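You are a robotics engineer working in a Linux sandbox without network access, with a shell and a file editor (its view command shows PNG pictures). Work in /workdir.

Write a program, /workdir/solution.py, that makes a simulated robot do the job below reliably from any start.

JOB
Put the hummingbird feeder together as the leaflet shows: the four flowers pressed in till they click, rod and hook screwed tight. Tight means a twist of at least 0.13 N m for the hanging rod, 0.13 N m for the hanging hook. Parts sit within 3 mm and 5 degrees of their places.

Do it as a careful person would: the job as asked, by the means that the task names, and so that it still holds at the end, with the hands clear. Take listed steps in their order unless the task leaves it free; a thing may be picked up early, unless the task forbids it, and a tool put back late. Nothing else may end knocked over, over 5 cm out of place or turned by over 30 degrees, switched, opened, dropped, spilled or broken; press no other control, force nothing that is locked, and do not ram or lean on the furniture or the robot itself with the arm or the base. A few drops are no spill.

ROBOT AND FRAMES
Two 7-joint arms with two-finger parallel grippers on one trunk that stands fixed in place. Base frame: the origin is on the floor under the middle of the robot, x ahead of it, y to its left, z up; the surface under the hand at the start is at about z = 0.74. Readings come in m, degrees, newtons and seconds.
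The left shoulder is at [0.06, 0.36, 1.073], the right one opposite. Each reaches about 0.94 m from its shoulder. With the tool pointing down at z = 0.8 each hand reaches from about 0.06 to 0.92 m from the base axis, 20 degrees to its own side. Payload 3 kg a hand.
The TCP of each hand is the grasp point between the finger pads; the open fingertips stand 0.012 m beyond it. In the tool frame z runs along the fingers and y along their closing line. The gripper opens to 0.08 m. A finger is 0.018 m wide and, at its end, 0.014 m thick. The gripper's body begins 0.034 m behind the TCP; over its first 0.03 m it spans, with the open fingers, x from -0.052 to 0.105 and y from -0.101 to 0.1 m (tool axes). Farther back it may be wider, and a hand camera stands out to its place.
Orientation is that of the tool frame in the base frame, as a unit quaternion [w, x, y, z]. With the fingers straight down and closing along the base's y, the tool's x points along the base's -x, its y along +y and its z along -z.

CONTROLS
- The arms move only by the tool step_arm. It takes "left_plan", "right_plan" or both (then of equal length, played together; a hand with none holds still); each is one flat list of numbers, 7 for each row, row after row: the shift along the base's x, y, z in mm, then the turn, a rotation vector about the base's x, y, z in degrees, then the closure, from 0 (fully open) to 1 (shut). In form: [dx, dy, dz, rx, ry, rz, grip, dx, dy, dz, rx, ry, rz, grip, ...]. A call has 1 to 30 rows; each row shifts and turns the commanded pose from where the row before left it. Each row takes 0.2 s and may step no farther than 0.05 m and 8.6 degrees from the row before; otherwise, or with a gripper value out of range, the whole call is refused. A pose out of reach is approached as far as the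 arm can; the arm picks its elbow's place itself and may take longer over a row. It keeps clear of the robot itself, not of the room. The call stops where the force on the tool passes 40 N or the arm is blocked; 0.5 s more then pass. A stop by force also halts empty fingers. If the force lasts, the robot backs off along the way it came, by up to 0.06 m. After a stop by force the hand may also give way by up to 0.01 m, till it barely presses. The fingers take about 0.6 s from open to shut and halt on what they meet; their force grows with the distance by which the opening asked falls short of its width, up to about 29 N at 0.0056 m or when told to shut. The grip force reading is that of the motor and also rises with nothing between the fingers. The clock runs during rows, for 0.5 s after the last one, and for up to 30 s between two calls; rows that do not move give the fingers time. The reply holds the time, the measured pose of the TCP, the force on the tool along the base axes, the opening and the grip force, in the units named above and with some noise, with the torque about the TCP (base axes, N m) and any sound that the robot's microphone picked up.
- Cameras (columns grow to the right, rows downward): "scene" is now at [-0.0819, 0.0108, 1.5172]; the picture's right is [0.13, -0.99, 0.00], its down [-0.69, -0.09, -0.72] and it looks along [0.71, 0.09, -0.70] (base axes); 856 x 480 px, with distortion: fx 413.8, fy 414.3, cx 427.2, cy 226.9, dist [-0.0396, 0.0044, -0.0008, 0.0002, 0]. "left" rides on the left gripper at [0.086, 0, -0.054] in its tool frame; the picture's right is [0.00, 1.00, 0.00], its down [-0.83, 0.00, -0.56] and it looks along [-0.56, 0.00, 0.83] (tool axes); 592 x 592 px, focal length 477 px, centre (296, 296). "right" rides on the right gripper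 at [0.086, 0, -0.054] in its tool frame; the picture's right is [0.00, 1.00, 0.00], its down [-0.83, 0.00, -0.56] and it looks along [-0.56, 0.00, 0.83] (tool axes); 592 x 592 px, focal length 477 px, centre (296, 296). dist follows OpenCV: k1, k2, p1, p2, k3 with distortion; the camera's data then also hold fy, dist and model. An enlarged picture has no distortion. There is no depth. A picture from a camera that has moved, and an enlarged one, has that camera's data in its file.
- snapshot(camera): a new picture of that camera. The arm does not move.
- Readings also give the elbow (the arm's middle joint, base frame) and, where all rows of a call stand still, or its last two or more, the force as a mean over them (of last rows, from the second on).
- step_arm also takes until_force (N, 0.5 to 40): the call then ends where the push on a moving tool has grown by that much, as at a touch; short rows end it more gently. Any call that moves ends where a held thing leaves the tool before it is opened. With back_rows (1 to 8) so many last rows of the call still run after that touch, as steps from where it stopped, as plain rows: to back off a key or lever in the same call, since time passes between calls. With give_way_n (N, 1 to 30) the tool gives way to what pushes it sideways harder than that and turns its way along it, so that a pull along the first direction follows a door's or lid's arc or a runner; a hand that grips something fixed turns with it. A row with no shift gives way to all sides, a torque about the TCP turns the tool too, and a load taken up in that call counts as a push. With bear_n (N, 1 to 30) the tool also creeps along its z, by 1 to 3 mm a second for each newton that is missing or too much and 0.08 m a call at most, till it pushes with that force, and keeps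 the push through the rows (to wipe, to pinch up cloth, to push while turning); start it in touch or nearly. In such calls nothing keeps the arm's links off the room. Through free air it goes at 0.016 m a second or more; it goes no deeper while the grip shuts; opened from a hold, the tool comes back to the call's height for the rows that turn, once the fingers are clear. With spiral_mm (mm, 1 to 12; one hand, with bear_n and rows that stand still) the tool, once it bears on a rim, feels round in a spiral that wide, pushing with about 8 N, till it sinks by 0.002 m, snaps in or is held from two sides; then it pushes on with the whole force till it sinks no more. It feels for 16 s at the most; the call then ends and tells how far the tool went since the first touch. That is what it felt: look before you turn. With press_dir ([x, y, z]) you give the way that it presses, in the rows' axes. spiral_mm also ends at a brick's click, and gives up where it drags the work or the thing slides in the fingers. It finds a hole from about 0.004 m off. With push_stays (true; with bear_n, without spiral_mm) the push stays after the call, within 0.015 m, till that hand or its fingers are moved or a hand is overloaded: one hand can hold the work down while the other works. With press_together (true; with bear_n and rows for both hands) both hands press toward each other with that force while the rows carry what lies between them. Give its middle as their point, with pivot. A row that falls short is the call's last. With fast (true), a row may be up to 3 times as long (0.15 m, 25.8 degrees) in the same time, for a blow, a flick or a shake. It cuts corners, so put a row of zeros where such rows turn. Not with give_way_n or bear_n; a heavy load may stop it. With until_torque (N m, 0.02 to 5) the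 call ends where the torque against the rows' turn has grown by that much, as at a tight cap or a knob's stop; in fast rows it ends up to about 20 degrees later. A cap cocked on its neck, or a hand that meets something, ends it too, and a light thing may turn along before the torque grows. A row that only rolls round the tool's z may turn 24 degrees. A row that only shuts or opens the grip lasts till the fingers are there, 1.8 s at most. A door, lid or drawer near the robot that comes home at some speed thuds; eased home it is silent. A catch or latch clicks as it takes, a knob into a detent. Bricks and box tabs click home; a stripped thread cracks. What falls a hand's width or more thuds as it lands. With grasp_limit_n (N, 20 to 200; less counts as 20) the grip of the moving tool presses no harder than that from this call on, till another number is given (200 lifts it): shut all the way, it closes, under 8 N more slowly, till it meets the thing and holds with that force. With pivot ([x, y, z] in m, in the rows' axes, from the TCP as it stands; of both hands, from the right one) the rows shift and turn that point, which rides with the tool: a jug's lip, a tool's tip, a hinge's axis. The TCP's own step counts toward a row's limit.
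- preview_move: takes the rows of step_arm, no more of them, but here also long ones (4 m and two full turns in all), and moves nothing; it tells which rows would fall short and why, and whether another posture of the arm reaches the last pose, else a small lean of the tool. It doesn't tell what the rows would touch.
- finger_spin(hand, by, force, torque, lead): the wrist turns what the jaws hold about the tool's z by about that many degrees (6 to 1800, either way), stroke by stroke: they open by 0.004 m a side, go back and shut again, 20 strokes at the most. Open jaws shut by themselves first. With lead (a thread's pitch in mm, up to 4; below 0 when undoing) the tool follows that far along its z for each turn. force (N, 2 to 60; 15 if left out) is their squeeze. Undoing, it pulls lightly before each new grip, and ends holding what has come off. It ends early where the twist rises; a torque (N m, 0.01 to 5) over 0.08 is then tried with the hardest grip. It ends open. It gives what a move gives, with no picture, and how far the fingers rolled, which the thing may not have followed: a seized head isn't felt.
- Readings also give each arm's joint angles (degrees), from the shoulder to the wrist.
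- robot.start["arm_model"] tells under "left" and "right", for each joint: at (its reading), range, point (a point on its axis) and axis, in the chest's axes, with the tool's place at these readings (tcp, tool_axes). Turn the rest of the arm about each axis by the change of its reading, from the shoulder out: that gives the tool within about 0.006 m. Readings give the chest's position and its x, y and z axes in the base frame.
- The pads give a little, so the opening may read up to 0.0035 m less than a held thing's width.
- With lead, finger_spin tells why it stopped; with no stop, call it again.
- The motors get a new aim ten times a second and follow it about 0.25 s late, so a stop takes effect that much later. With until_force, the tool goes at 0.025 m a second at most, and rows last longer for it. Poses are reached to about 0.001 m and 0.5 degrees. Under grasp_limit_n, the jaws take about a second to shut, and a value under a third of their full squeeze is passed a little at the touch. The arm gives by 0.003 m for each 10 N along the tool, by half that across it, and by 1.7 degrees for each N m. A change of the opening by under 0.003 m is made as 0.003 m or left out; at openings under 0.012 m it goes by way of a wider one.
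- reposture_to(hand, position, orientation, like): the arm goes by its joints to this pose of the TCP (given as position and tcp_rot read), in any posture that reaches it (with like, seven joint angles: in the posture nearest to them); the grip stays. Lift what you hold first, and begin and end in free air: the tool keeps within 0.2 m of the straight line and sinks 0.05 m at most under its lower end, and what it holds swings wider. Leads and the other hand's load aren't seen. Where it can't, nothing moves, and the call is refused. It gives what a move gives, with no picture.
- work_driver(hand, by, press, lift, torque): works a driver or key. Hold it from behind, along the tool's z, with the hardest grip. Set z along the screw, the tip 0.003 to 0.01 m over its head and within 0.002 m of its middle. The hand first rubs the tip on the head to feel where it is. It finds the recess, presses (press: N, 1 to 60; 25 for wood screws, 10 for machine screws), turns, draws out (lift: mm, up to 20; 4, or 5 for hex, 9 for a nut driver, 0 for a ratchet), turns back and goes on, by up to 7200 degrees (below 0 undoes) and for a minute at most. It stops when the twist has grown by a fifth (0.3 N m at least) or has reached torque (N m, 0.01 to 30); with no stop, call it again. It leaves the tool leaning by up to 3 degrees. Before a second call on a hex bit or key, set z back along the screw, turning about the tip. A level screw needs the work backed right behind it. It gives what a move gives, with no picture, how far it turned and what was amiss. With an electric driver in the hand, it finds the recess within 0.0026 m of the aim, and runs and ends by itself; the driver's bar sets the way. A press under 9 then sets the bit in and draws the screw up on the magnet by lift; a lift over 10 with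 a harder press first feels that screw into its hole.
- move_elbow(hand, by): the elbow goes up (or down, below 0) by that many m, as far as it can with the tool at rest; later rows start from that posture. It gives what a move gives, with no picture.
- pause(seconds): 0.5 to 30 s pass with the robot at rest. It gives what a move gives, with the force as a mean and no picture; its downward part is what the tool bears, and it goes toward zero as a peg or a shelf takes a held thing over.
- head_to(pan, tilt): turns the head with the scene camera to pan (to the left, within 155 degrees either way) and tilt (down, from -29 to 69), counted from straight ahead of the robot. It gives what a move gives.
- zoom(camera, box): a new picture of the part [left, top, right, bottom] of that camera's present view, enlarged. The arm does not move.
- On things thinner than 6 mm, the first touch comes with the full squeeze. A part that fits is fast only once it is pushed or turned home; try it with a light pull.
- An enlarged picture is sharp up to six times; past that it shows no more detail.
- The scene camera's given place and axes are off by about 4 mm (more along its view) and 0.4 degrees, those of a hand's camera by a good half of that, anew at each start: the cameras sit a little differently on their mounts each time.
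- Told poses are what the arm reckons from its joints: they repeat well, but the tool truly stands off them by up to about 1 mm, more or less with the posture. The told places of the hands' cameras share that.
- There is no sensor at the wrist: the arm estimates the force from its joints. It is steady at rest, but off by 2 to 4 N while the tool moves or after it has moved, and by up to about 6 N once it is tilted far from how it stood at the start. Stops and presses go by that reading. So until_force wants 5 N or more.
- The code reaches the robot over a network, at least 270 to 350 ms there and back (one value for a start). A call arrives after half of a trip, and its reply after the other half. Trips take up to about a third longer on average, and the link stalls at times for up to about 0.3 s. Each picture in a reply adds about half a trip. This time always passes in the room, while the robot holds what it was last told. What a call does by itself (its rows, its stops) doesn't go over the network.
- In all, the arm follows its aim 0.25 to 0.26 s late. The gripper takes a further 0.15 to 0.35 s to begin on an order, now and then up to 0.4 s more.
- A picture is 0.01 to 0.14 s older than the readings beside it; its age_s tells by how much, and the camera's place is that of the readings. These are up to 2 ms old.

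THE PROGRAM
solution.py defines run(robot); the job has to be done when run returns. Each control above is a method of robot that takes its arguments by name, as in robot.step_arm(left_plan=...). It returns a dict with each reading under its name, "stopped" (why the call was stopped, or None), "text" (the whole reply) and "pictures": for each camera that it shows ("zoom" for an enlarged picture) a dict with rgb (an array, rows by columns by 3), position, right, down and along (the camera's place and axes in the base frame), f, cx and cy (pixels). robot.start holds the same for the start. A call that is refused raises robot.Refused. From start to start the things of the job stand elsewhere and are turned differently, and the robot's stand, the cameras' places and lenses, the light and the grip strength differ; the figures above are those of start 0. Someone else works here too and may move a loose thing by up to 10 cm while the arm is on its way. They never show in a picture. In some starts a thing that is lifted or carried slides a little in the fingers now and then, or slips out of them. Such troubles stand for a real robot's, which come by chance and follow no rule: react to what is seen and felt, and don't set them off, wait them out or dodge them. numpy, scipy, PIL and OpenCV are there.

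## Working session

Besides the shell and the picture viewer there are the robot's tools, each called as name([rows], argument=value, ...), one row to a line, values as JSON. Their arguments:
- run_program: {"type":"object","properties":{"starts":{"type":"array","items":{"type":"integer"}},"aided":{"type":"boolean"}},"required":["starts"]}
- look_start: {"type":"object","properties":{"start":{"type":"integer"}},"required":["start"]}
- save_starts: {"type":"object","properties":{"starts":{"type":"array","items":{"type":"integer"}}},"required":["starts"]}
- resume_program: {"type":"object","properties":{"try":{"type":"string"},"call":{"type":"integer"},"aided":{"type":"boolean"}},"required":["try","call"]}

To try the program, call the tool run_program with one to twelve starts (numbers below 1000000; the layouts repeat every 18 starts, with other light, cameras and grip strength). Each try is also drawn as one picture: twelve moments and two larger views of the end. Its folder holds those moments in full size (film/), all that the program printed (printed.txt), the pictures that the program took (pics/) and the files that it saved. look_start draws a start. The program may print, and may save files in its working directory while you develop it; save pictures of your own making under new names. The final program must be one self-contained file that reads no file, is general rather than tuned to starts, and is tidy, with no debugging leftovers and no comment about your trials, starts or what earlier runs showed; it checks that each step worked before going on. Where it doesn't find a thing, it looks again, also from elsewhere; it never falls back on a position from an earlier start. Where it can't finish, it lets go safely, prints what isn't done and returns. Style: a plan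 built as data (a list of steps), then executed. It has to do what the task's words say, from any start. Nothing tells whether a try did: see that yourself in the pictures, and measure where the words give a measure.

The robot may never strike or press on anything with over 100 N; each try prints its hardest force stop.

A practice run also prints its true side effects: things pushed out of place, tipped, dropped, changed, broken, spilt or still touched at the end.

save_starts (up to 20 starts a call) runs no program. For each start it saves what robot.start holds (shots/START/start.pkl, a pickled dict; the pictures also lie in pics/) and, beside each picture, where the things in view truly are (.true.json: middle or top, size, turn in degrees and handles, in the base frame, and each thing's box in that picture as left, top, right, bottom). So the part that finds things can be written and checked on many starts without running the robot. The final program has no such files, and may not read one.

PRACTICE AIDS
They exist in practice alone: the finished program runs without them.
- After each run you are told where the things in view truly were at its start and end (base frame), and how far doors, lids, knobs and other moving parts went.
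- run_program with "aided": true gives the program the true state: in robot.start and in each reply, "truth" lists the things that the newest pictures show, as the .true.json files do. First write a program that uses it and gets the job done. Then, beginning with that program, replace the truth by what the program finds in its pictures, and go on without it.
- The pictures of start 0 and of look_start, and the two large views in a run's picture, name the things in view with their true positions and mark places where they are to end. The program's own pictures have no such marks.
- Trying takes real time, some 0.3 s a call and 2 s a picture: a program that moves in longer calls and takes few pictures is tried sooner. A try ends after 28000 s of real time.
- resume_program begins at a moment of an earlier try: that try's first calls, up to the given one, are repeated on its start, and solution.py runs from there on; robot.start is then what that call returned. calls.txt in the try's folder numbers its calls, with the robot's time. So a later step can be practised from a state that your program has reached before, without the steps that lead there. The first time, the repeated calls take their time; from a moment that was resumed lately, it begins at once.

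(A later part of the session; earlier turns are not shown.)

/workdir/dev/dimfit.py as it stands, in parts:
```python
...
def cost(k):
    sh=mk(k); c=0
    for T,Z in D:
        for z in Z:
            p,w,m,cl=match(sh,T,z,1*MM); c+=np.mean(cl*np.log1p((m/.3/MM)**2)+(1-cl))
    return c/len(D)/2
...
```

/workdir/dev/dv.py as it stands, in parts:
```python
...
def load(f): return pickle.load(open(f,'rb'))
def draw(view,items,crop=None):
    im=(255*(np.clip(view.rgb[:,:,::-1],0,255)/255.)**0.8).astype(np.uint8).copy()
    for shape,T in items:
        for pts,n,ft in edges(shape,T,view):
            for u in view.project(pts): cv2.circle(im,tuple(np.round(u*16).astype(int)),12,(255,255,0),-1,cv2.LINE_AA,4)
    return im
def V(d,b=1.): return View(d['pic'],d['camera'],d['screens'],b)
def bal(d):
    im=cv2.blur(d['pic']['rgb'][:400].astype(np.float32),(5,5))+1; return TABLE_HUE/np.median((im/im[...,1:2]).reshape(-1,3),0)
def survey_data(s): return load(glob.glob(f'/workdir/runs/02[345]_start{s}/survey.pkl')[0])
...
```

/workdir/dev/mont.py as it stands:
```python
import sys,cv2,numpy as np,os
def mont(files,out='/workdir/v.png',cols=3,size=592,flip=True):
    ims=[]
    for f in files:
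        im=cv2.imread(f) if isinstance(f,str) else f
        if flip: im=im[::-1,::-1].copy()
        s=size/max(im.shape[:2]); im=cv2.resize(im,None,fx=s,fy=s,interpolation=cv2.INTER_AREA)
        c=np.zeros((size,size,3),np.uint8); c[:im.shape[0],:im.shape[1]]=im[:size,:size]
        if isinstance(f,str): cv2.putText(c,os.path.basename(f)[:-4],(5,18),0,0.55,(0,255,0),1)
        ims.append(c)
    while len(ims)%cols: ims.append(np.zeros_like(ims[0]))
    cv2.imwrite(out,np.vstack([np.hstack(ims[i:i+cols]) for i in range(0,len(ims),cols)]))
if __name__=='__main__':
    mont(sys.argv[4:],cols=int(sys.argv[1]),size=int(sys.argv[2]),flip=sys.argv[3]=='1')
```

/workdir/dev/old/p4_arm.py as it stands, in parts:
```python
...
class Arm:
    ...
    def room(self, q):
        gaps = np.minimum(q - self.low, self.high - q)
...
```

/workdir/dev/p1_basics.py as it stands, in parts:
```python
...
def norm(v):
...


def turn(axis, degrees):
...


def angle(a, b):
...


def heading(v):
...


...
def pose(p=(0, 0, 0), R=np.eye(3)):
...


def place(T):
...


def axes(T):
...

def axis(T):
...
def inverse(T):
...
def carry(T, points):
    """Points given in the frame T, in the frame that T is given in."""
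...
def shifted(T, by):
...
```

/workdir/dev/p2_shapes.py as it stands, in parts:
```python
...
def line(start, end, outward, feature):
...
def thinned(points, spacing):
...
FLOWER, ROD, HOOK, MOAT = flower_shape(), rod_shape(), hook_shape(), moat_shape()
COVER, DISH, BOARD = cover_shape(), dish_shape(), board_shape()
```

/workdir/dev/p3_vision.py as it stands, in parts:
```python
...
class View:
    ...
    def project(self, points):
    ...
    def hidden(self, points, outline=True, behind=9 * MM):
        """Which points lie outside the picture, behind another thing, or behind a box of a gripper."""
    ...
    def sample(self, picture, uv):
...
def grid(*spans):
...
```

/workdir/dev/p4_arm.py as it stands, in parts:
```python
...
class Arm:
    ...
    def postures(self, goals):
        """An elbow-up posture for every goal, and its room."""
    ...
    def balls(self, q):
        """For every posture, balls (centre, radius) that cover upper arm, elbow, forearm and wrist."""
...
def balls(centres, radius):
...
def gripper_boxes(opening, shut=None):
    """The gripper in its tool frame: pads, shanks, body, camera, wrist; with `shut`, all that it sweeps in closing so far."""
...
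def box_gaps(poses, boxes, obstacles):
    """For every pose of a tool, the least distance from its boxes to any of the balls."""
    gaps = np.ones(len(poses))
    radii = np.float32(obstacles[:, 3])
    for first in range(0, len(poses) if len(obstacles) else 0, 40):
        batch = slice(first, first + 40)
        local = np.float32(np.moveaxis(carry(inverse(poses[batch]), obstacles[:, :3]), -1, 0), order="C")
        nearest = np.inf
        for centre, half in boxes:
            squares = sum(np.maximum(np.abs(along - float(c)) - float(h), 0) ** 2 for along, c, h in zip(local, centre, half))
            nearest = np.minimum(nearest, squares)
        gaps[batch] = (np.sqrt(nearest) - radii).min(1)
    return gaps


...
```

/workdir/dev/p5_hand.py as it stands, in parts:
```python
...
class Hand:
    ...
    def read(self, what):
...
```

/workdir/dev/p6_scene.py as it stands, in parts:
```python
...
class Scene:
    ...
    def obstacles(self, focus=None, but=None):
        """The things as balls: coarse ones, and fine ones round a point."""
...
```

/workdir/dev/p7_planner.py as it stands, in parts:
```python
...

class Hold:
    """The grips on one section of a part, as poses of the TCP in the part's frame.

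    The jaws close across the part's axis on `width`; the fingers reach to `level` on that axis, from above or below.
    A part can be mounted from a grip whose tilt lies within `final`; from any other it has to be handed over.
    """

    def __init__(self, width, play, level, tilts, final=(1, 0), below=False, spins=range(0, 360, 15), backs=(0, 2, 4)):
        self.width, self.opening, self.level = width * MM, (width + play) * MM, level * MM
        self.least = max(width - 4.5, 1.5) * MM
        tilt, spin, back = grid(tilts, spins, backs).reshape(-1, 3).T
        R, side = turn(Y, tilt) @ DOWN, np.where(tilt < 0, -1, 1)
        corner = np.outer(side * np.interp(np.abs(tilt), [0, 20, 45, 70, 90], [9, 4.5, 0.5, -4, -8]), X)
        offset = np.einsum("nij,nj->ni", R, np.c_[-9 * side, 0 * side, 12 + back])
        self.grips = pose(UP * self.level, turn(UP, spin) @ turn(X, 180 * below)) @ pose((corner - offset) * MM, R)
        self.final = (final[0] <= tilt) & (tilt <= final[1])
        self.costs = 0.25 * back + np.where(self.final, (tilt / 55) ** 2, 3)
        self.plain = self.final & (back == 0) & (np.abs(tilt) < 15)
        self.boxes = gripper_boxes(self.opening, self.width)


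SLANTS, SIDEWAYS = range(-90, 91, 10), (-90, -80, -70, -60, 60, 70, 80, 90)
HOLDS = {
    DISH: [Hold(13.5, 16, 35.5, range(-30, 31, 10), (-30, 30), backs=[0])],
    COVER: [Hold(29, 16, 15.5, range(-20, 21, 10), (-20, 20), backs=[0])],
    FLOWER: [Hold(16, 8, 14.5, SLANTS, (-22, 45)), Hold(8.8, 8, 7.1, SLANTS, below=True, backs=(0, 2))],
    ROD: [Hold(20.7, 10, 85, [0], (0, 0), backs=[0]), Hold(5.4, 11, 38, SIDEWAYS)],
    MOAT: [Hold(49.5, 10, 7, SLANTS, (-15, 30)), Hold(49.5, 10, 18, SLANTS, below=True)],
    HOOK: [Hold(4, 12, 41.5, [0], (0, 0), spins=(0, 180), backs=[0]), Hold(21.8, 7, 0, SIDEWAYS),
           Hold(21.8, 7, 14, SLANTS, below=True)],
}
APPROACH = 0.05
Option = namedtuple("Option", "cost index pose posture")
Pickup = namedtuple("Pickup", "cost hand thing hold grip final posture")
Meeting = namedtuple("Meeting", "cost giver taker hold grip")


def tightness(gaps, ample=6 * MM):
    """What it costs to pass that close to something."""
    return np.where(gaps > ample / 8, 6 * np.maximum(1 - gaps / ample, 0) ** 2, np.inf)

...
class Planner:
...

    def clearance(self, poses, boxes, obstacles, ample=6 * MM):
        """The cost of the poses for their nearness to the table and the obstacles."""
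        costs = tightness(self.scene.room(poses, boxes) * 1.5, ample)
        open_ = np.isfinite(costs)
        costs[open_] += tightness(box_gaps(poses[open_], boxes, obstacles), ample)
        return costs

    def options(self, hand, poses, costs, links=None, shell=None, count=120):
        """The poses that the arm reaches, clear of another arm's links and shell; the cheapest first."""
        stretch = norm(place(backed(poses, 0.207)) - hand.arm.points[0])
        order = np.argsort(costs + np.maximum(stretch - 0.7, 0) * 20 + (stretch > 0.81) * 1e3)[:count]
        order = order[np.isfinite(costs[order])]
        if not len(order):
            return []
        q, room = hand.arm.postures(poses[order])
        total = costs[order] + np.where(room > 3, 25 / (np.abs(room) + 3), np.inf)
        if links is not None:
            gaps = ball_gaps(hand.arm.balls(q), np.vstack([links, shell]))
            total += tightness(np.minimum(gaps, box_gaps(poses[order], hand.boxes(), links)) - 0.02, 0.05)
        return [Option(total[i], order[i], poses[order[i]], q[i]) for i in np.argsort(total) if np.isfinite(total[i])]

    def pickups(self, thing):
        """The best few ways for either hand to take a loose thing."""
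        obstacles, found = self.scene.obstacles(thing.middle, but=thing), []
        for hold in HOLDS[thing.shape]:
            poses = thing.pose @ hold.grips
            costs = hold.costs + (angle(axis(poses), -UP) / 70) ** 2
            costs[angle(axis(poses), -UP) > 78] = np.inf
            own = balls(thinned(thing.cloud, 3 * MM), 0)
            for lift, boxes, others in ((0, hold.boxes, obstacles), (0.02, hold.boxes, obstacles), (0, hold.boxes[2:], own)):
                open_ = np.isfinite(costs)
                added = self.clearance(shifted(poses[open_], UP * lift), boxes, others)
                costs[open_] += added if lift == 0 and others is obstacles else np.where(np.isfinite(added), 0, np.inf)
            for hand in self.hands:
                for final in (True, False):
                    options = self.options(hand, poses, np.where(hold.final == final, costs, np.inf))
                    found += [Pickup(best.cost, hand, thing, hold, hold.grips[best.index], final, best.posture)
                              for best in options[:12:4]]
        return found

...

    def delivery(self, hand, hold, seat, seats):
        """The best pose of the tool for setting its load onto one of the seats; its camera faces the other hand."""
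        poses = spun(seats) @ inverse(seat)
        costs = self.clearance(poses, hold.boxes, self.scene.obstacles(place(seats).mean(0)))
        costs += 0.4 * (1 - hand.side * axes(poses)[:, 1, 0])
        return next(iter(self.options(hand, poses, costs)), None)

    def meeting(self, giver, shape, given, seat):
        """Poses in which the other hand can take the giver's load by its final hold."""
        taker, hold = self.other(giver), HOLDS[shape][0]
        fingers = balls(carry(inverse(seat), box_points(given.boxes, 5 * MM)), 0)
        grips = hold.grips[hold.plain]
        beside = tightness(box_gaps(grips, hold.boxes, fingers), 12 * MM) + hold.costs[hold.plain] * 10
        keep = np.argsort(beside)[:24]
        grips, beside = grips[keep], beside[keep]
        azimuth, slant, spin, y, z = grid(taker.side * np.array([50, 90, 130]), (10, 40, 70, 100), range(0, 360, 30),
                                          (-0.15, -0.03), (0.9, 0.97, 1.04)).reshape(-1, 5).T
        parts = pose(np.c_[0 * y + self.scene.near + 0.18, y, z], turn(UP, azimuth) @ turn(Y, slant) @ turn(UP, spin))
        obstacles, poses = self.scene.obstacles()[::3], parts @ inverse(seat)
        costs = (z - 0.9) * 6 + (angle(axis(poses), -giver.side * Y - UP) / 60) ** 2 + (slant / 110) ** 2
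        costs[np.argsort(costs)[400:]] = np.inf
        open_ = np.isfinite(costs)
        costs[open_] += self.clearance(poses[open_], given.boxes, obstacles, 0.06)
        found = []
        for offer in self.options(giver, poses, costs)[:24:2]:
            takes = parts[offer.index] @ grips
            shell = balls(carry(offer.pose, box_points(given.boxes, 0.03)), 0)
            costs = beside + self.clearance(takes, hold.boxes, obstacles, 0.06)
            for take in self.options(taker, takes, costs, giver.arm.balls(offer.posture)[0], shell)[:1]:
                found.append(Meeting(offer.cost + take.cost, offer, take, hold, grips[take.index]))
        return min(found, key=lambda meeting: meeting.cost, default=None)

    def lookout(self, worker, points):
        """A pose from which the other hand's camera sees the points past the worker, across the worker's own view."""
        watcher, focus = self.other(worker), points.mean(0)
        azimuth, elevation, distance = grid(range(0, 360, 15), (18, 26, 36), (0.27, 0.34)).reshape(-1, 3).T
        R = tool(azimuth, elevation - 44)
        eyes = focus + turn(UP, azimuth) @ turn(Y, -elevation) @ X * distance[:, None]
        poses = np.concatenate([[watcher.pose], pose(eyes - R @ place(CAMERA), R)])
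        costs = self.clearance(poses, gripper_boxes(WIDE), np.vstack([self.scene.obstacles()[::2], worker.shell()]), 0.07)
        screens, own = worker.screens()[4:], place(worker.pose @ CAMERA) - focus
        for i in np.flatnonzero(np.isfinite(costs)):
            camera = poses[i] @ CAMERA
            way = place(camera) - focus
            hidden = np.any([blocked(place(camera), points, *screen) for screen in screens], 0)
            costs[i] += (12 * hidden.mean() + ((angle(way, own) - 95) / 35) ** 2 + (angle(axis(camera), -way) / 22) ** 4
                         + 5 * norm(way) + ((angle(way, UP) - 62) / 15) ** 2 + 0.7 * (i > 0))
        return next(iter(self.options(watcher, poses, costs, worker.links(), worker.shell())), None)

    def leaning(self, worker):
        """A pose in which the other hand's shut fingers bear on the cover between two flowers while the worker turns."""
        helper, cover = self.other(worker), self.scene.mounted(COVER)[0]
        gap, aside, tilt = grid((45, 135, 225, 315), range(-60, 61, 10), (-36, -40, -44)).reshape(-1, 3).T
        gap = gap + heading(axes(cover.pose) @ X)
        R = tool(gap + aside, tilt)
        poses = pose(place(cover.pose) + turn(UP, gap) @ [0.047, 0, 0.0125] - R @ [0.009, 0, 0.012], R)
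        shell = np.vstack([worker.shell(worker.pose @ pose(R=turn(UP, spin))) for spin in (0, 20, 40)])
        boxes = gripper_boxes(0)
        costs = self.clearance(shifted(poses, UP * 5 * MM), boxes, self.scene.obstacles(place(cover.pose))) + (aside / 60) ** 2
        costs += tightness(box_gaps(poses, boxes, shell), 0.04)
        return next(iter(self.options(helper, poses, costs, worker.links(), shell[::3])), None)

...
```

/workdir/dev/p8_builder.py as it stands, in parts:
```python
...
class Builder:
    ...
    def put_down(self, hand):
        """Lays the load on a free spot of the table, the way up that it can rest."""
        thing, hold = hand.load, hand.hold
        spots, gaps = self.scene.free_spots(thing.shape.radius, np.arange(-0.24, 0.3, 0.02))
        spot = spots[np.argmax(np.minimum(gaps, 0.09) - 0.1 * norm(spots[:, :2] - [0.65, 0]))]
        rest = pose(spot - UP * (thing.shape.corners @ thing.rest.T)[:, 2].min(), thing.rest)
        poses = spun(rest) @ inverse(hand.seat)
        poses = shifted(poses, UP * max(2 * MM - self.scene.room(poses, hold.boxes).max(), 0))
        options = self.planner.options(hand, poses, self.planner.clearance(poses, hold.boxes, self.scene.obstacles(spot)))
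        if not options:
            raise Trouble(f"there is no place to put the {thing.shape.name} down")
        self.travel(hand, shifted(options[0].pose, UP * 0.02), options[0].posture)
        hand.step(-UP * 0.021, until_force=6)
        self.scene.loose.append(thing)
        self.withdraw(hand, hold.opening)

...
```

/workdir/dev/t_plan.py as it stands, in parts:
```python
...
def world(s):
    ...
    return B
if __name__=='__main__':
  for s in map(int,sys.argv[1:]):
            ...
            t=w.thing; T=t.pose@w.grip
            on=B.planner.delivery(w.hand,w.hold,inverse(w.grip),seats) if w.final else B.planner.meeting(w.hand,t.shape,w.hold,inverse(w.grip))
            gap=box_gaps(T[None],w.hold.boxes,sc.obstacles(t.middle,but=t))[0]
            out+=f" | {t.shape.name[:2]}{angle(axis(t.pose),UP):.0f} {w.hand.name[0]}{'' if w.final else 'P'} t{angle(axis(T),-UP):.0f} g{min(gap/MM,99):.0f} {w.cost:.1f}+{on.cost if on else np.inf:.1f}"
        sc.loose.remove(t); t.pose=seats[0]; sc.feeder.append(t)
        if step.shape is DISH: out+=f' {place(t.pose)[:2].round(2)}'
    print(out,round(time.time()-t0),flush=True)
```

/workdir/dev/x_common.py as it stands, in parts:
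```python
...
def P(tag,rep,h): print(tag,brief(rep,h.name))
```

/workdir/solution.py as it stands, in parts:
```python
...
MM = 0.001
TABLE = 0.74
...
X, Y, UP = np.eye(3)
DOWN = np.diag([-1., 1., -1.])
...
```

```bash
cd /workdir; python3 - <<'E'
p='/workdir/dev/p4_arm.py'; s=open(p).read()
s=s.replace('np.float32(np.moveaxis(carry(inverse(poses[batch]), obstacles[:, :3]), -1, 0), order="C")','np.ascontiguousarray(np.moveaxis(carry(inverse(poses[batch]), obstacles[:, :3]), -1, 0), np.float32)')
open(p,'w').write(s)
p='/workdir/dev/p7_planner.py'; s=open(p).read()
a=s.index("            costs = hold.costs + (angle(axis(poses), -UP) / 70)"); b=s.index("            for hand in self.hands:\n                for final")
s=s[:a]+'''            slant = angle(axis(poses), -UP)
            costs = self.clearance(poses, np.where(slant < 78, hold.costs + (slant / 70) ** 2, np.inf), hold.boxes, obstacles)
            for moved, boxes, others in ((shifted(poses, UP * 0.02), hold.boxes, obstacles), (poses, hold.boxes[2:], own)):
                costs[np.isinf(self.clearance(moved, costs, boxes, others))] = np.inf
'''+s[b:]
s=s.replace("obstacles, found = self.scene.obstacles(thing.middle, but=thing), []","obstacles, own, found = self.scene.obstacles(thing.middle, but=thing), balls(thinned(thing.cloud, 3 * MM), 0), []")
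a=s.index("    def clearance("); b=s.index("    def options(")
s=s[:a]+'''    def clearance(self, poses, costs, boxes, obstacles, ample=6 * MM):
        """The costs of the poses, with their nearness to the table and to the obstacles added."""
        costs = costs + tightness(self.scene.room(poses, boxes) * 1.5, ample)
        possible = np.isfinite(costs)
        costs[possible] += tightness(box_gaps(poses[possible], boxes, obstacles), ample)
        return costs

'''+s[b:]
s=s.replace('''        costs = self.clearance(poses, hold.boxes, self.scene.obstacles(place(seats).mean(0)))
        costs += 0.4 * (1 - hand.side * axes(poses)[:, 1, 0])
''','''        costs = self.clearance(poses, 0.4 * (1 - hand.side * axes(poses)[:, 1, 0]), hold.boxes,
                               self.scene.obstacles(place(seats).mean(0)))
''').replace("its camera faces the other hand","its camera looks toward the other hand")
s=s.replace('''        open_ = np.isfinite(costs)
        costs[open_] += self.clearance(poses[open_], given.boxes, obstacles, 0.06)
''','''        costs = self.clearance(poses, costs, given.boxes, obstacles, 0.06)
''').replace("costs = beside + self.clearance(takes, hold.boxes,","costs = self.clearance(takes, beside, hold.boxes,")
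s=s.replace("self.clearance(poses, gripper_boxes(WIDE),","self.clearance(poses, 0, gripper_boxes(WIDE),")
s=s.replace("self.clearance(shifted(poses, UP * 5 * MM), boxes, self.scene.obstacles(place(cover.pose))) + (aside / 60) ** 2","self.clearance(shifted(poses, UP * 5 * MM), (aside / 60) ** 2, boxes, self.scene.obstacles(place(cover.pose)))")
open(p,'w').write(s)
p='/workdir/dev/p8_builder.py'; s=open(p).read()
s=s.replace("self.planner.clearance(poses, hold.boxes,","self.planner.clearance(poses, 0, hold.boxes,")
open(p,'w').write(s)
E
export OMP_NUM_THREADS=1 OPENBLAS_NUM_THREADS=1; python3 dev/t_plan.py 0 1 2 3 4 5 6 7 8 > a.txt 2>&1 & python3 dev/t_plan.py 9 10 11 12 13 14 15 16 17 > b.txt 2>&1; wait; cat a.txt b.txt
```

```text
 0 | di0 l t0 g70 0.6+1.3 [0.55 0.12] | co0 l t20 g84 0.7+0.6 | fl41 l t31 g11 0.9+1.0 | fl40 l t26 g6 1.4+0.8 | fl124 rP t13 g16 3.5+1.8 | fl178 rP t9 g47 3.7+2.8 | ro0 r t0 g72 0.5+0.6 | mo0 r t30 g13 2.3+0.5 | hook NONE 13
 1 | di0 l t0 g71 0.6+1.3 [0.55 0.14] | co0 l t20 g69 0.7+0.6 | fl1 r t1 g8 0.7+0.9 | fl1 r t10 g6 0.7+0.7 | fl122 rP t8 g7 3.6+1.7 | fl42 l t15 g2 5.0+0.5 | ro0 r t0 g63 0.5+0.5 | mo0 r t20 g6 0.9+0.5 | ho0 r t0 g27 0.8+0.5 10
 2 | di0 l t0 g66 0.6+1.4 [0.56 0.18] | co0 l t0 g99 0.6+1.3 | fl41 r t25 g12 1.0+0.6 | fl41 r t33 g5 1.1+0.9 | fl42 l t30 g13 1.3+0.5 | fl50 r t11 g4 2.5+0.7 | ro0 l t0 g63 0.8+0.8 | mo0 lP t40 g8 4.6+inf | hook NONE 7
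 3 | di0 l t10 g61 0.6+0.9 [0.56 0.18] | co0 l t10 g99 0.6+0.9 | fl41 l t26 g12 0.9+0.8 | fl42 l t23 g14 1.0+1.0 | fl178 lP t9 g37 3.6+2.8 | fl42 rP t50 g3 6.1+inf | ro0 r t0 g63 0.5+0.5 | mo0 r t20 g5 1.0+0.6 | hook NONE 13
 4 | di0 l t0 g66 0.6+1.3 [0.55 0.14] | co0 l t20 g74 0.7+0.6 | fl1 l t1 g8 0.6+1.4 | fl42 r t2 g6 1.1+0.8 | fl43 l t13 g6 1.2+0.5 | fl42 l t2 g18 1.3+0.5 | ro0 r t0 g73 0.5+0.5 | mo0 r t30 g22 2.2+0.6 | ho90 rP t4 g1 9.0+inf 8
 5 | di0 l t0 g80 0.6+1.4 [0.55 0.17] | co0 l t20 g99 0.7+0.6 | fl1 l t10 g6 0.6+0.9 | fl0 r t10 g8 0.7+0.7 | fl42 r t19 g6 2.2+0.7 | fl179 rP t20 g41 3.7+2.8 | ro0 r t0 g73 0.5+0.5 | mo0 r t30 g15 1.6+0.6 | hook NONE 10
 6 | di0 l t0 g58 0.6+1.3 [0.57 0.16] | co0 l t20 g79 0.7+0.6 | fl42 l t20 g12 1.2+0.6 | fl120 rP t2 g34 3.7+2.2 | fl179 lP t11 g23 3.7+2.8 | fl40 lP t20 g6 4.8+inf | ro0 r t0 g62 0.5+0.5 | mo0 r t20 g6 0.9+0.6 | hook NONE 20
 7 | di0 l t0 g56 0.6+1.4 [0.55 0.17] | co0 l t20 g99 0.7+0.6 | fl1 r t9 g6 0.6+0.6 | fl1 l t10 g8 0.6+1.0 | fl2 l t2 g6 0.7+1.3 | fl1 r t11 g9 0.7+0.5 | ro0 r t0 g74 0.5+0.5 | mo0 r t30 g13 2.5+0.6 | ho84 lP t7 g19 4.2+1.6 10
 8 | di0 l t10 g72 0.6+0.9 [0.54 0.17] | co0 l t10 g99 0.6+0.9 | fl1 r t10 g12 0.6+0.6 | fl1 r t10 g7 0.7+0.7 | fl123 rP t27 g20 3.6+1.9 | fl42 l t10 g2 4.3+0.5 | ro0 r t0 g64 0.5+0.5 | mo0 r t10 g5 0.8+0.5 | hook NONE 11
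 9 | di0 l t10 g71 0.7+0.8 [0.57 0.14] | co0 l t20 g98 0.7+0.6 | fl1 r t9 g9 0.6+0.8 | fl41 r t26 g6 0.9+0.8 | fl41 r t11 g6 1.0+0.6 | fl180 rP t20 g33 3.6+2.8 | ro0 r t0 g73 0.5+0.5 | mo0 r t30 g11 1.5+0.6 | hook NONE 12
10 | di0 l t10 g76 0.7+1.1 [0.55 0.17] | co0 l t20 g61 0.7+0.6 | fl1 r t10 g20 0.6+0.6 | fl1 l t10 g8 0.6+1.0 | fl1 r t20 g7 0.8+0.5 | fl41 r t11 g5 1.8+0.7 | ro0 r t0 g72 0.5+0.5 | mo0 rP t20 g10 4.2+inf | hook NONE 8
11 | di0 l t0 g71 0.6+1.4 [0.55 0.15] | co0 l t20 g66 0.7+0.6 | fl1 r t9 g7 0.6+0.6 | fl0 r t20 g6 0.7+0.7 | fl179 lP t31 g17 4.4+2.1 | fl178 rP t21 g5 4.2+2.8 | ro0 r t0 g72 0.5+0.5 | mo0 r t30 g18 1.5+0.6 | ho84 rP t4 g24 4.4+inf 14
12 | di0 l t10 g75 0.6+0.9 [0.55 0.2 ] | co0 l t20 g99 0.7+0.7 | fl8 l t8 g7 0.6+1.0 | fl1 l t1 g18 0.6+1.8 | fl122 rP t25 g55 3.6+1.7 | fl179 lP t19 g33 3.6+2.7 | ro0 r t0 g73 0.7+0.5 | mo0 r t30 g7 1.7+0.7 | hook NONE 19
13 | di0 l t10 g55 0.6+0.9 [0.55 0.18] | co0 l t10 g62 0.6+0.9 | fl1 r t10 g18 0.6+0.6 | fl1 r t9 g7 0.6+0.7 | fl1 r t11 g16 0.7+0.5 | fl179 lP t21 g21 3.6+2.6 | ro0 r t0 g65 0.5+0.5 | mo0 r t10 g5 1.0+0.6 | ho84 lP t6 g6 4.2+1.4 15
14 | di0 l t10 g59 0.7+1.0 [0.61 0.23] | co0 l t20 g99 0.7+0.6 | fl1 l t10 g6 0.6+0.8 | fl41 r t20 g6 2.3+0.9 | fl179 rP t10 g17 3.6+2.8 | fl179 rP t10 g35 3.7+2.8 | ro0 rP t60 g19 4.5+inf | mo0 l t20 g5 1.6+0.5 | ho0 l t0 g29 0.6+0.6 16
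15 | di0 l t10 g96 0.7+0.9 [0.56 0.18] | co0 l t10 g97 0.7+0.9 | fl1 l t1 g9 0.6+1.5 | fl0 r t20 g9 0.7+0.7 | fl2 r t2 g7 0.9+0.8 | fl179 rP t19 g18 3.6+2.8 | ro0 r t0 g42 0.5+0.5 | mo0 r t20 g6 0.9+0.6 | ho0 r t0 g28 0.6+0.5 10
16 | di0 l t10 g80 0.6+0.9 [0.55 0.17] | co0 l t10 g90 0.6+0.9 | fl1 r t9 g6 0.6+0.6 | fl0 r t10 g9 0.6+0.7 | fl0 r t20 g14 0.7+0.5 | fl180 rP t20 g10 3.6+2.8 | ro0 r t0 g68 0.5+0.5 | mo0 r t10 g5 0.9+0.6 | ho98 rP t22 g1 9.1+1.8 13
17 | di0 l t10 g66 0.7+1.0 [0.56 0.08] | co0 l t20 g99 0.7+0.6 | fl1 r t10 g7 0.6+0.7 | fl1 r t9 g7 0.6+0.6 | fl42 r t28 g6 1.0+0.5 | fl29 r t14 g9 1.2+0.6 | ro0 r t0 g63 0.5+0.6 | mo0 r t10 g6 0.8+0.4 | hook NONE 9
```

```bash
cd /workdir; cat > dev/t3.py <<'E'
exec(open('/workdir/dev/t_plan.py').read().split("if __name__")[0])
ims=[]
for s in (0,2,3,4,5,6,8,9,10,11,12,16,17):
    B=world(s); h=[t for t in B.scene.loose if t.shape is HOOK][0]
    L=inverse(B.scene.board.pose)@h.pose
    print(s,'foot(board)',(place(L)/MM).round(0),'axis',axis(L).round(2),'loopx',axes(L)[:,0].round(2))
    t,zz=[z for z in survey_data(s)[0]['zooms'] if 'hook' in z[0]['name']][0]
    im=draw(V(zz[0]),[])[::-1,::-1].copy(); cv2.putText(im,str(s),(10,50),0,1.6,(0,255,0),3); ims.append(im)
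mont(ims,cols=5,size=300,flip=False)
E
python3 dev/t3.py
```

```text
0 foot(board) [-52. -17.  18.] axis [-0.94  0.33 -0.02] loopx [-0.32 -0.93 -0.2 ]
2 foot(board) [ 15. -18.  21.] axis [-0.83  0.53 -0.17] loopx [-0.5  -0.84 -0.19]
3 foot(board) [93. 62. 18.] axis [-0.02 -0.99 -0.13] loopx [ 0.96 -0.05  0.26]
4 foot(board) [89. 71. 18.] axis [ 0.2  -0.98  0.01] loopx [ 0.96  0.19 -0.2 ]
5 foot(board) [68. 49. 18.] axis [-0.85 -0.51 -0.14] loopx [ 0.53 -0.81 -0.25]
6 foot(board) [50. 18. 19.] axis [ 0.84 -0.53 -0.14] loopx [ 0.48  0.83 -0.26]
8 foot(board) [ 75. 100.  11.] axis [-0.99 -0.05 -0.14] loopx [ 0.08 -0.97 -0.25]
9 foot(board) [121.  45.  13.] axis [ 0.24  0.95 -0.19] loopx [-0.96  0.21 -0.16]
10 foot(board) [ 23. -97.  12.] axis [-0.99  0.07 -0.07] loopx [-0.03 -0.9  -0.44]
11 foot(board) [130. 116.  10.] axis [-0.5  -0.86  0.1 ] loopx [ 0.86 -0.51 -0.02]
12 foot(board) [114. 103.  10.] axis [-0.94 -0.33  0.07] loopx [ 0.33 -0.85  0.4 ]
16 foot(board) [46.  5. 20.] axis [ 0.97 -0.19 -0.13] loopx [ 0.15  0.95 -0.26]
17 foot(board) [128. -24.  12.] axis [ 0.03  0.99 -0.14] loopx [-0.96  0.06  0.26]
```

View /workdir/v.png

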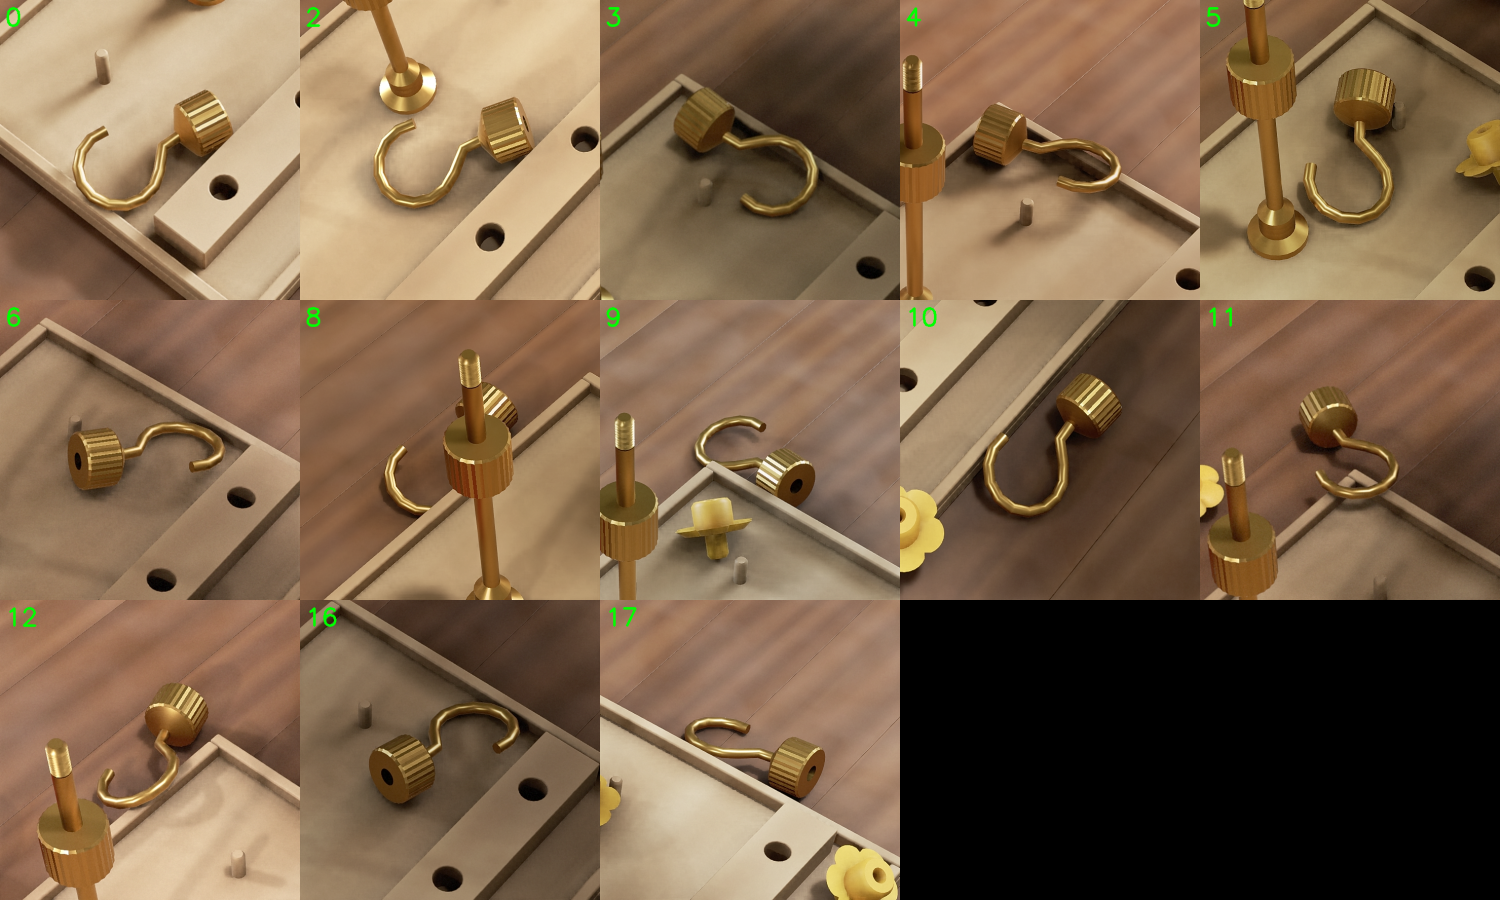

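```bash
cd /workdir; python3 - <<'E'
p='/workdir/dev/p7_planner.py'; s=open(p).read()
a=s.index("class Hold:"); b=s.index("APPROACH = ")
s=s[:a]+'''class Hold:
    """Grips on one section of a part, as poses of the TCP in the part's frame, and what they are good for.

    From a grip the part can be mounted, or passed to the other hand, or only be shifted to a better spot.
    """

    def __init__(self, use, width, play, grips, costs, level):
        self.use, self.grips, self.costs, self.level = use, grips, costs, level * MM
        self.width, self.opening, self.least = width * MM, (width + play) * MM, max(width - 4.5, 1.5) * MM
        self.boxes = gripper_boxes(self.opening, self.width)


def across(use, width, play, level, tilts, below=False, spins=range(0, 360, 15), backs=(0, 2, 4)):
    """The jaws close across the part's axis; the fingers reach to `level` on it, from above or from below (mm)."""
    tilt, spin, back = grid(tilts, spins, backs).reshape(-1, 3).T
    R, side = turn(Y, tilt) @ DOWN, np.where(tilt < 0, -1, 1)
    corner = np.outer(side * np.interp(np.abs(tilt), [0, 20, 45, 70, 90], [9, 4.5, 0.5, -4, -8]), X)
    offset = np.einsum("nij,nj->ni", R, np.c_[-9 * side, 0 * side, 12 + back])
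    grips = pose(UP * level * MM, turn(UP, spin) @ turn(X, 180 * below)) @ pose((corner - offset) * MM, R)
    return Hold(use, width, play, grips, 0.25 * back + (use == "mount") * (tilt / 55) ** 2, level)


def lengthwise(use, length, play, short, spins):
    """The jaws close along the part's axis on its lowest `length`; the fingertips stay `short` of the axis (mm)."""
    spin, roll, back = grid(spins, (90, 270), (0, 1)).reshape(-1, 3).T
    grips = pose(UP * length / 2 * MM, turn(UP, spin) @ turn(Y, 90) @ turn(UP, roll + 90) @ turn(UP, 90))
    return Hold(use, length, play, grips @ pose(np.outer(short + 12 + back, UP) * MM, DOWN), back, length / 2)


HOLDS = {
    DISH: [across("mount", 13.5, 16, 35.5, range(-30, 31, 10), backs=[0])],
    COVER: [across("mount", 29, 16, 15.5, range(-20, 21, 10), backs=[0])],
    FLOWER: [across("mount", 16, 8, 14.5, range(-30, 51, 10)),
             across("pass", 8.8, 8, 7.1, range(-60, 91, 10), below=True, backs=(0, 2)),
             across("shift", 16, 8, 14.5, (-90, -75, -60, -45, 60, 75, 90))],
    ROD: [across("mount", 20.7, 10, 85, [0], backs=[0]), across("pass", 5.4, 11, 38, (-90, -80, -70, -60)),
          across("shift", 20.7, 10, 80, (-30, -20, -10, 10, 20, 30, 40), backs=[0]),
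          across("shift", 20.7, 10, 76, (-90, 90))],
    MOAT: [across("mount", 49.5, 10, 7, range(-30, 41, 10)), across("pass", 49.5, 10, 18, range(-40, 91, 10), below=True)],
    HOOK: [across("mount", 4, 12, 41.5, [0], spins=(0, 180), backs=[0]),
           across("pass", 21.8, 7, 0, (-90, -80, -70, -60), spins=range(0, 360, 10), backs=(0, 2, 4, 5)),
           across("pass", 21.8, 7, 14, (60, 70, 80), below=True, spins=range(0, 360, 10)),
           across("shift", 4, 12, 41.5, (-30, -15, 15, 30), spins=(0, 180), backs=[0]),
           lengthwise("shift", 17.5, 7, 3.5, (82, 90, 98, 262, 270, 278))],
}
DETOURS = {"mount": 0, "pass": 3, "shift": 9}
'''+s[b:]
s=s.replace('"cost hand thing hold grip final posture")','"cost hand thing hold grip use posture")')
a=s.index("            for hand in self.hands:\n                for final"); b=s.index("    def delivery(")
s=s[:a]+'''            for hand in self.hands:
                found += [Pickup(best.cost + DETOURS[hold.use], hand, thing, hold, hold.grips[best.index], hold.use, best.posture)
                          for best in self.options(hand, poses, costs)[:12:4]]
        return found

    def pickup(self, things, seats):
        """The cheapest way to take one of the things; a grip from which it can't go on serves to shift it."""
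        best = None
        for way in sorted((way for thing in things for way in self.pickups(thing)), key=lambda way: way.cost):
            if best and way.cost > best.cost - 1:
                break
            onward = (self.delivery(way.hand, way.hold, inverse(way.grip), seats) if way.use == "mount" else
                      self.meeting(way.hand, way.thing.shape, way.hold, inverse(way.grip)) if way.use == "pass" else None)
            way = (way._replace(cost=way.cost + onward.cost) if onward else
                   way._replace(cost=way.cost + 2 + DETOURS["shift"] - DETOURS[way.use], use="shift"))
            best = min(best or way, way, key=lambda way: way.cost)
        return best

'''+s[b:]
s=s.replace('''        grips = hold.grips[hold.plain]
        beside = tightness(box_gaps(grips, hold.boxes, fingers), 12 * MM) + hold.costs[hold.plain] * 10
        keep = np.argsort(beside)[:24]
        grips, beside = grips[keep], beside[keep]
''','''        grips = hold.grips[hold.costs < 0.01]
        beside = tightness(box_gaps(grips, hold.boxes, fingers) - 3 * MM, 8 * MM)
        if np.isinf(beside).all():
            return None
''')
open(p,'w').write(s)
p='/workdir/dev/t_plan.py'; s=open(p).read()
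s=s.replace("if w.final else B.planner.meeting","if w.use=='mount' else B.planner.meeting").replace("{'' if w.final else 'P'}","{dict(mount='',shift='S').get(w.use,'P')}{HOLDS[t.shape].index(w.hold)}")
s=s.replace("            on=B.planner","            #").replace("{w.cost:.1f}+{on.cost if on else np.inf:.1f}","{w.cost:.1f}").replace("out+=f\" | {t.shape.name[:2]}","if w.cost>3: out+=f\" | {t.shape.name[:2]}").replace("out+=f' {place","0 and f' {place")
open(p,'w').write(s)
E
python3 - <<'E'
exec(open('/workdir/dev/dv.py').read())
print(HOLDS[HOOK][-1].grips[[4,6]].round(4))
E
```

```text
[[[-1.      0.     -0.      0.    ]
  [ 0.      0.     -1.      0.0155]
  [-0.     -1.     -0.      0.0088]
  [ 0.      0.      0.      1.    ]]

 [[ 1.     -0.     -0.      0.    ]
  [-0.     -0.     -1.      0.0155]
  [ 0.      1.     -0.      0.0088]
  [ 0.      0.      0.      1.    ]]]
```

```bash
cd /workdir; sed -i 's/ @ turn(UP, roll + 90) @ turn(UP, 90))/ @ turn(UP, roll))/' dev/p7_planner.py
export OMP_NUM_THREADS=1 OPENBLAS_NUM_THREADS=1; python3 dev/t_plan.py 0 1 2 3 4 5 6 7 8 > a.txt 2>&1 & python3 dev/t_plan.py 9 10 11 12 13 14 15 16 17 > b.txt 2>&1; wait; cat a.txt b.txt
```

```text
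 0 | fl124 rP1 t13 g16 5.2 | fl178 rP1 t22 g37 6.9 | ho91 rS4 t4 g1 16.8 11
 1 | fl42 l0 t13 g3 4.6 | fl122 rP1 t8 g7 5.3 13
 2 | ho100 lS4 t10 g3 13.0 5
 3 | fl178 rP1 t22 g21 6.7 | fl42 r0 t23 g1 8.4 | ho97 rP2 t6 g1 10.4 10
 4 | ho90 rP1 t9 g3 8.2 6
 5 | fl179 rP1 t20 g41 6.7 | ho98 rS4 t11 g8 11.9 8
 6 | fl40 r0 t10 g2 4.7 | fl120 rP1 t28 g41 6.5 | fl179 rP1 t21 g23 7.1 | ho98 rS4 t17 g8 11.6 22
 7 | ho84 lP1 t7 g16 6.1 9
 8 | fl123 lP1 t25 g42 5.1 | fl42 r0 t13 g3 5.3 | ho98 rS4 t16 g7 11.8 9
 9 | fl180 rP1 t20 g33 6.5 | ho101 rS4 t11 g3 12.8 10
10 | ho94 lS4 t19 g7 12.8 7
11 | fl179 lP1 t31 g17 6.4 | fl178 rP1 t21 g5 7.1 | ho84 rS1 t24 g20 13.2 12
12 | fl122 rP1 t25 g55 5.3 | fl179 rP1 t20 g39 6.4 | hook NONE 17
13 | fl179 lP1 t21 g21 6.6 | ho84 lP1 t6 g6 5.6 12
14 | fl179 rP1 t20 g34 6.6 | fl179 lP1 t1 g9 7.0 | ro0 rS2 t20 g60 11.7 15
15 | fl179 rP1 t19 g18 6.5 9
16 | fl180 rP1 t20 g31 6.5 | ho98 rS4 t10 g10 11.6 11
17 | ho98 rS4 t11 g10 11.6 7
```

```bash
cd /workdir; cat > dev/t3.py <<'E'
exec(open('/workdir/dev/t_plan.py').read().split("if __name__")[0])
for s in (12,11,0):
    B=world(s); sc=B.scene; P=B.planner
    t=[t for t in sc.loose if t.shape is HOOK][0]; sc.loose=[t]; print(s,place(t.pose),sc.far)
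    ob=sc.obstacles(t.middle,but=t); own=balls(t.cloud,0)
    for k,hold in enumerate(HOLDS[HOOK]):
        poses=t.pose@hold.grips; sl=angle(axis(poses),-UP); rm=sc.room(poses,hold.boxes); ok=(sl<78)&(rm>0)
        if not ok.any(): continue
        g=box_gaps(poses[ok],hold.boxes,ob); go=box_gaps(poses[ok],hold.boxes,own)
        for i in np.argsort(-np.minimum(g,rm[ok]))[:4]:
            T=poses[ok][i]; print(' ',k,'slant',sl[ok][i].round(),'az',heading(T[:3,0]).round(),'room',(rm[ok][i]/MM).round(1),'gap',(g[i]/MM).round(1),'own',(go[i]/MM).round(1),[h.arm.postures(T)[1].round() for h in B.hands], [ (m.cost.round(1) if m else None) for m in [P.meeting(h,HOOK,hold,inverse(hold.grips[ok][i])) for h in B.hands]] if hold.use=='pass' else '')
E
python3 dev/t3.py
```

```text
12 [ 0.838  -0.1488  0.7504] 0.9
11 [ 0.8505 -0.2154  0.7502] 0.9
  1 slant 24.0 az -31.0 room 4.5 gap 20.0 own 0.0 [array([-1.]), array([20.])] [None, None]
  1 slant 24.0 az -31.0 room 3.6 gap 20.0 own 0.0 [array([-1.]), array([20.])] [None, None]
  1 slant 24.0 az -31.0 room 1.8 gap 20.2 own 0.0 [array([-1.]), array([20.])] [None, None]
  1 slant 18.0 az -35.0 room 1.2 gap 22.3 own 0.0 [array([-1.]), array([19.])] [None, None]
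0 [ 0.7171 -0.0847  0.7579] 0.9
  1 slant 31.0 az -109.0 room 0.1 gap 0.0 own 0.0 [array([1.]), array([10.])] [np.float64(1.3), np.float64(1.3)]
  1 slant 21.0 az -109.0 room 1.6 gap 0.0 own 0.0 [array([13.]), array([16.])] [np.float64(1.3), np.float64(1.6)]
  1 slant 21.0 az -109.0 room 3.4 gap 0.0 own 0.0 [array([13.]), array([16.])] [np.float64(1.3), np.float64(1.5)]
  1 slant 21.0 az -109.0 room 4.4 gap 0.0 own 0.0 [array([13.]), array([16.])] [np.float64(1.2), np.float64(1.5)]
  2 slant 22.0 az -105.0 room 2.5 gap 0.0 own 0.0 [array([7.]), array([2.])] [np.float64(1.4), np.float64(1.5)]
  2 slant 22.0 az -105.0 room 4.3 gap 0.0 own 0.0 [array([7.]), array([2.])] [np.float64(1.4), np.float64(1.5)]
  2 slant 22.0 az -105.0 room 6.2 gap 0.0 own 0.0 [array([7.]), array([2.])] [np.float64(1.4), np.float64(1.5)]
  2 slant 19.0 az -109.0 room 7.2 gap 0.0 own 0.0 [array([-1.]), array([15.])] [np.float64(1.5), np.float64(1.5)]
  4 slant 4.0 az -19.0 room 21.0 gap 1.0 own 0.0 [array([31.]), array([34.])] 
  4 slant 4.0 az 161.0 room 21.0 gap 1.0 own 0.0 [array([31.]), array([34.])] 
  4 slant 4.0 az -19.0 room 20.0 gap 0.1 own 0.0 [array([31.]), array([34.])] 
  4 slant 4.0 az 161.0 room 20.0 gap 0.1 own 0.0 [array([31.]), array([34.])] 
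```

```bash
cd /workdir; cat > dev/t3.py <<'E'
exec(open('/workdir/dev/dv.py').read())
ims=[]
for s in range(18):
    SS=survey_data(s); B=[bal(w) for w in SS[0]['wide']]
    spots=grid(np.arange(1.1,.8,-.003),np.arange(.65,-.45,-.003),[TABLE])[:,:,0]
    out=np.zeros(spots.shape,np.float32); bare=np.zeros(spots.shape[:2],bool)
    for S in SS:
        for w,b in zip(S['wide'],B):
            v=V(w,b); uv=v.project(spots); c=v.sample(cv2.blur(v.rgb,(5,5)),uv); ok=~v.hidden(spots.reshape(-1,3)).reshape(bare.shape)
            d=norm(np.log((c+4)/(c[...,1:2]+4)/TABLE_HUE)); t=ok&(d<.2)
            t=cv2.morphologyEx(np.uint8(t),cv2.MORPH_OPEN,np.ones((5,5)))>0
            put=ok&~bare; out[put]=c[put]; bare|=t
    im=np.uint8(np.clip(out[...,::-1]*1.3,0,255)).copy(); im[~bare,0]=255
    for x in (.9,1.): cv2.line(im,(0,int((1.1-x)/.003)),(400,int((1.1-x)/.003)),(0,255,0))
    cv2.putText(im,str(s),(3,92),0,.5,(0,255,0),1); ims.append(np.pad(im,((0,3),(0,3),(0,0))))
ims+=[ims[0]*0]*2
cv2.imwrite('v.png',np.vstack([np.hstack(ims[i:i+4]) for i in range(0,20,4)]))
E
python3 dev/t3.py
```

```text
(no output)
```

View /workdir/v.png

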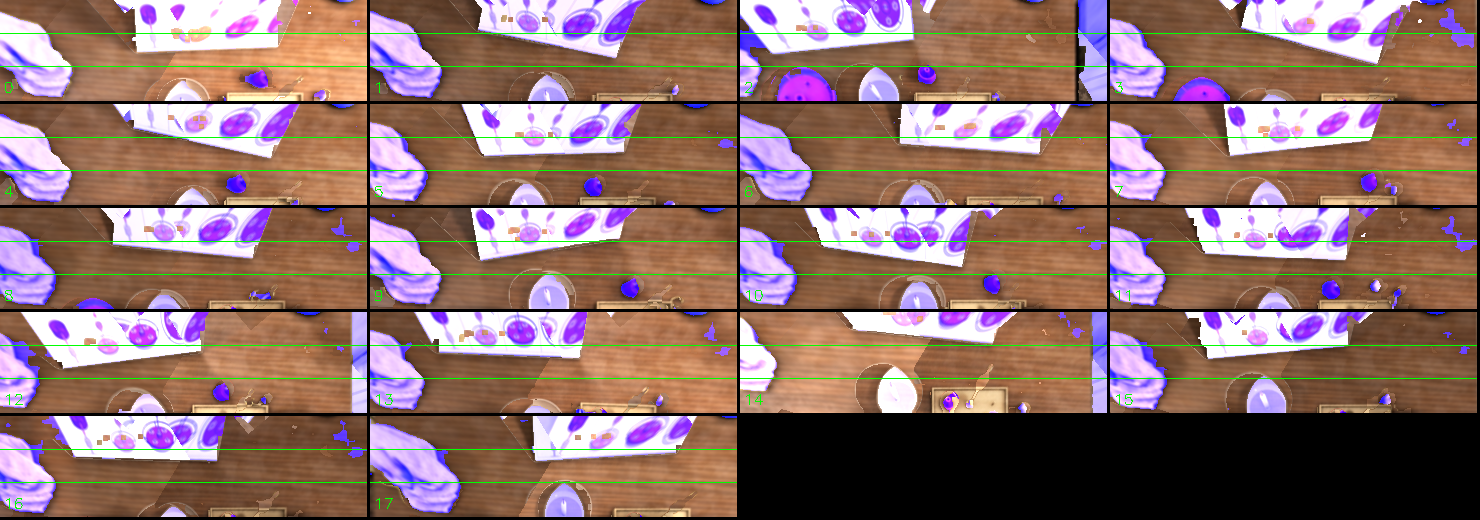

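```bash
cd /workdir; cat > dev/t3.py <<'E'
exec(open('/workdir/dev/dv.py').read())
for s in (3,17):
    p=load(f'shots/{s}/start.pkl')['pictures']['scene']; im=p['rgb']
    m=np.uint8((im.min(2)>np.percentile(im.min(2),88))); 
    cv2.imwrite(f'v{s}.png',cv2.resize(im[30:230,380:620,::-1],None,fx=3,fy=3))
cv2.imwrite('v.png',np.hstack([cv2.imread('v3.png'),cv2.imread('v17.png')]))
E
python3 dev/t3.py; rm v3.png v17.png
```

```text
(no output)
```

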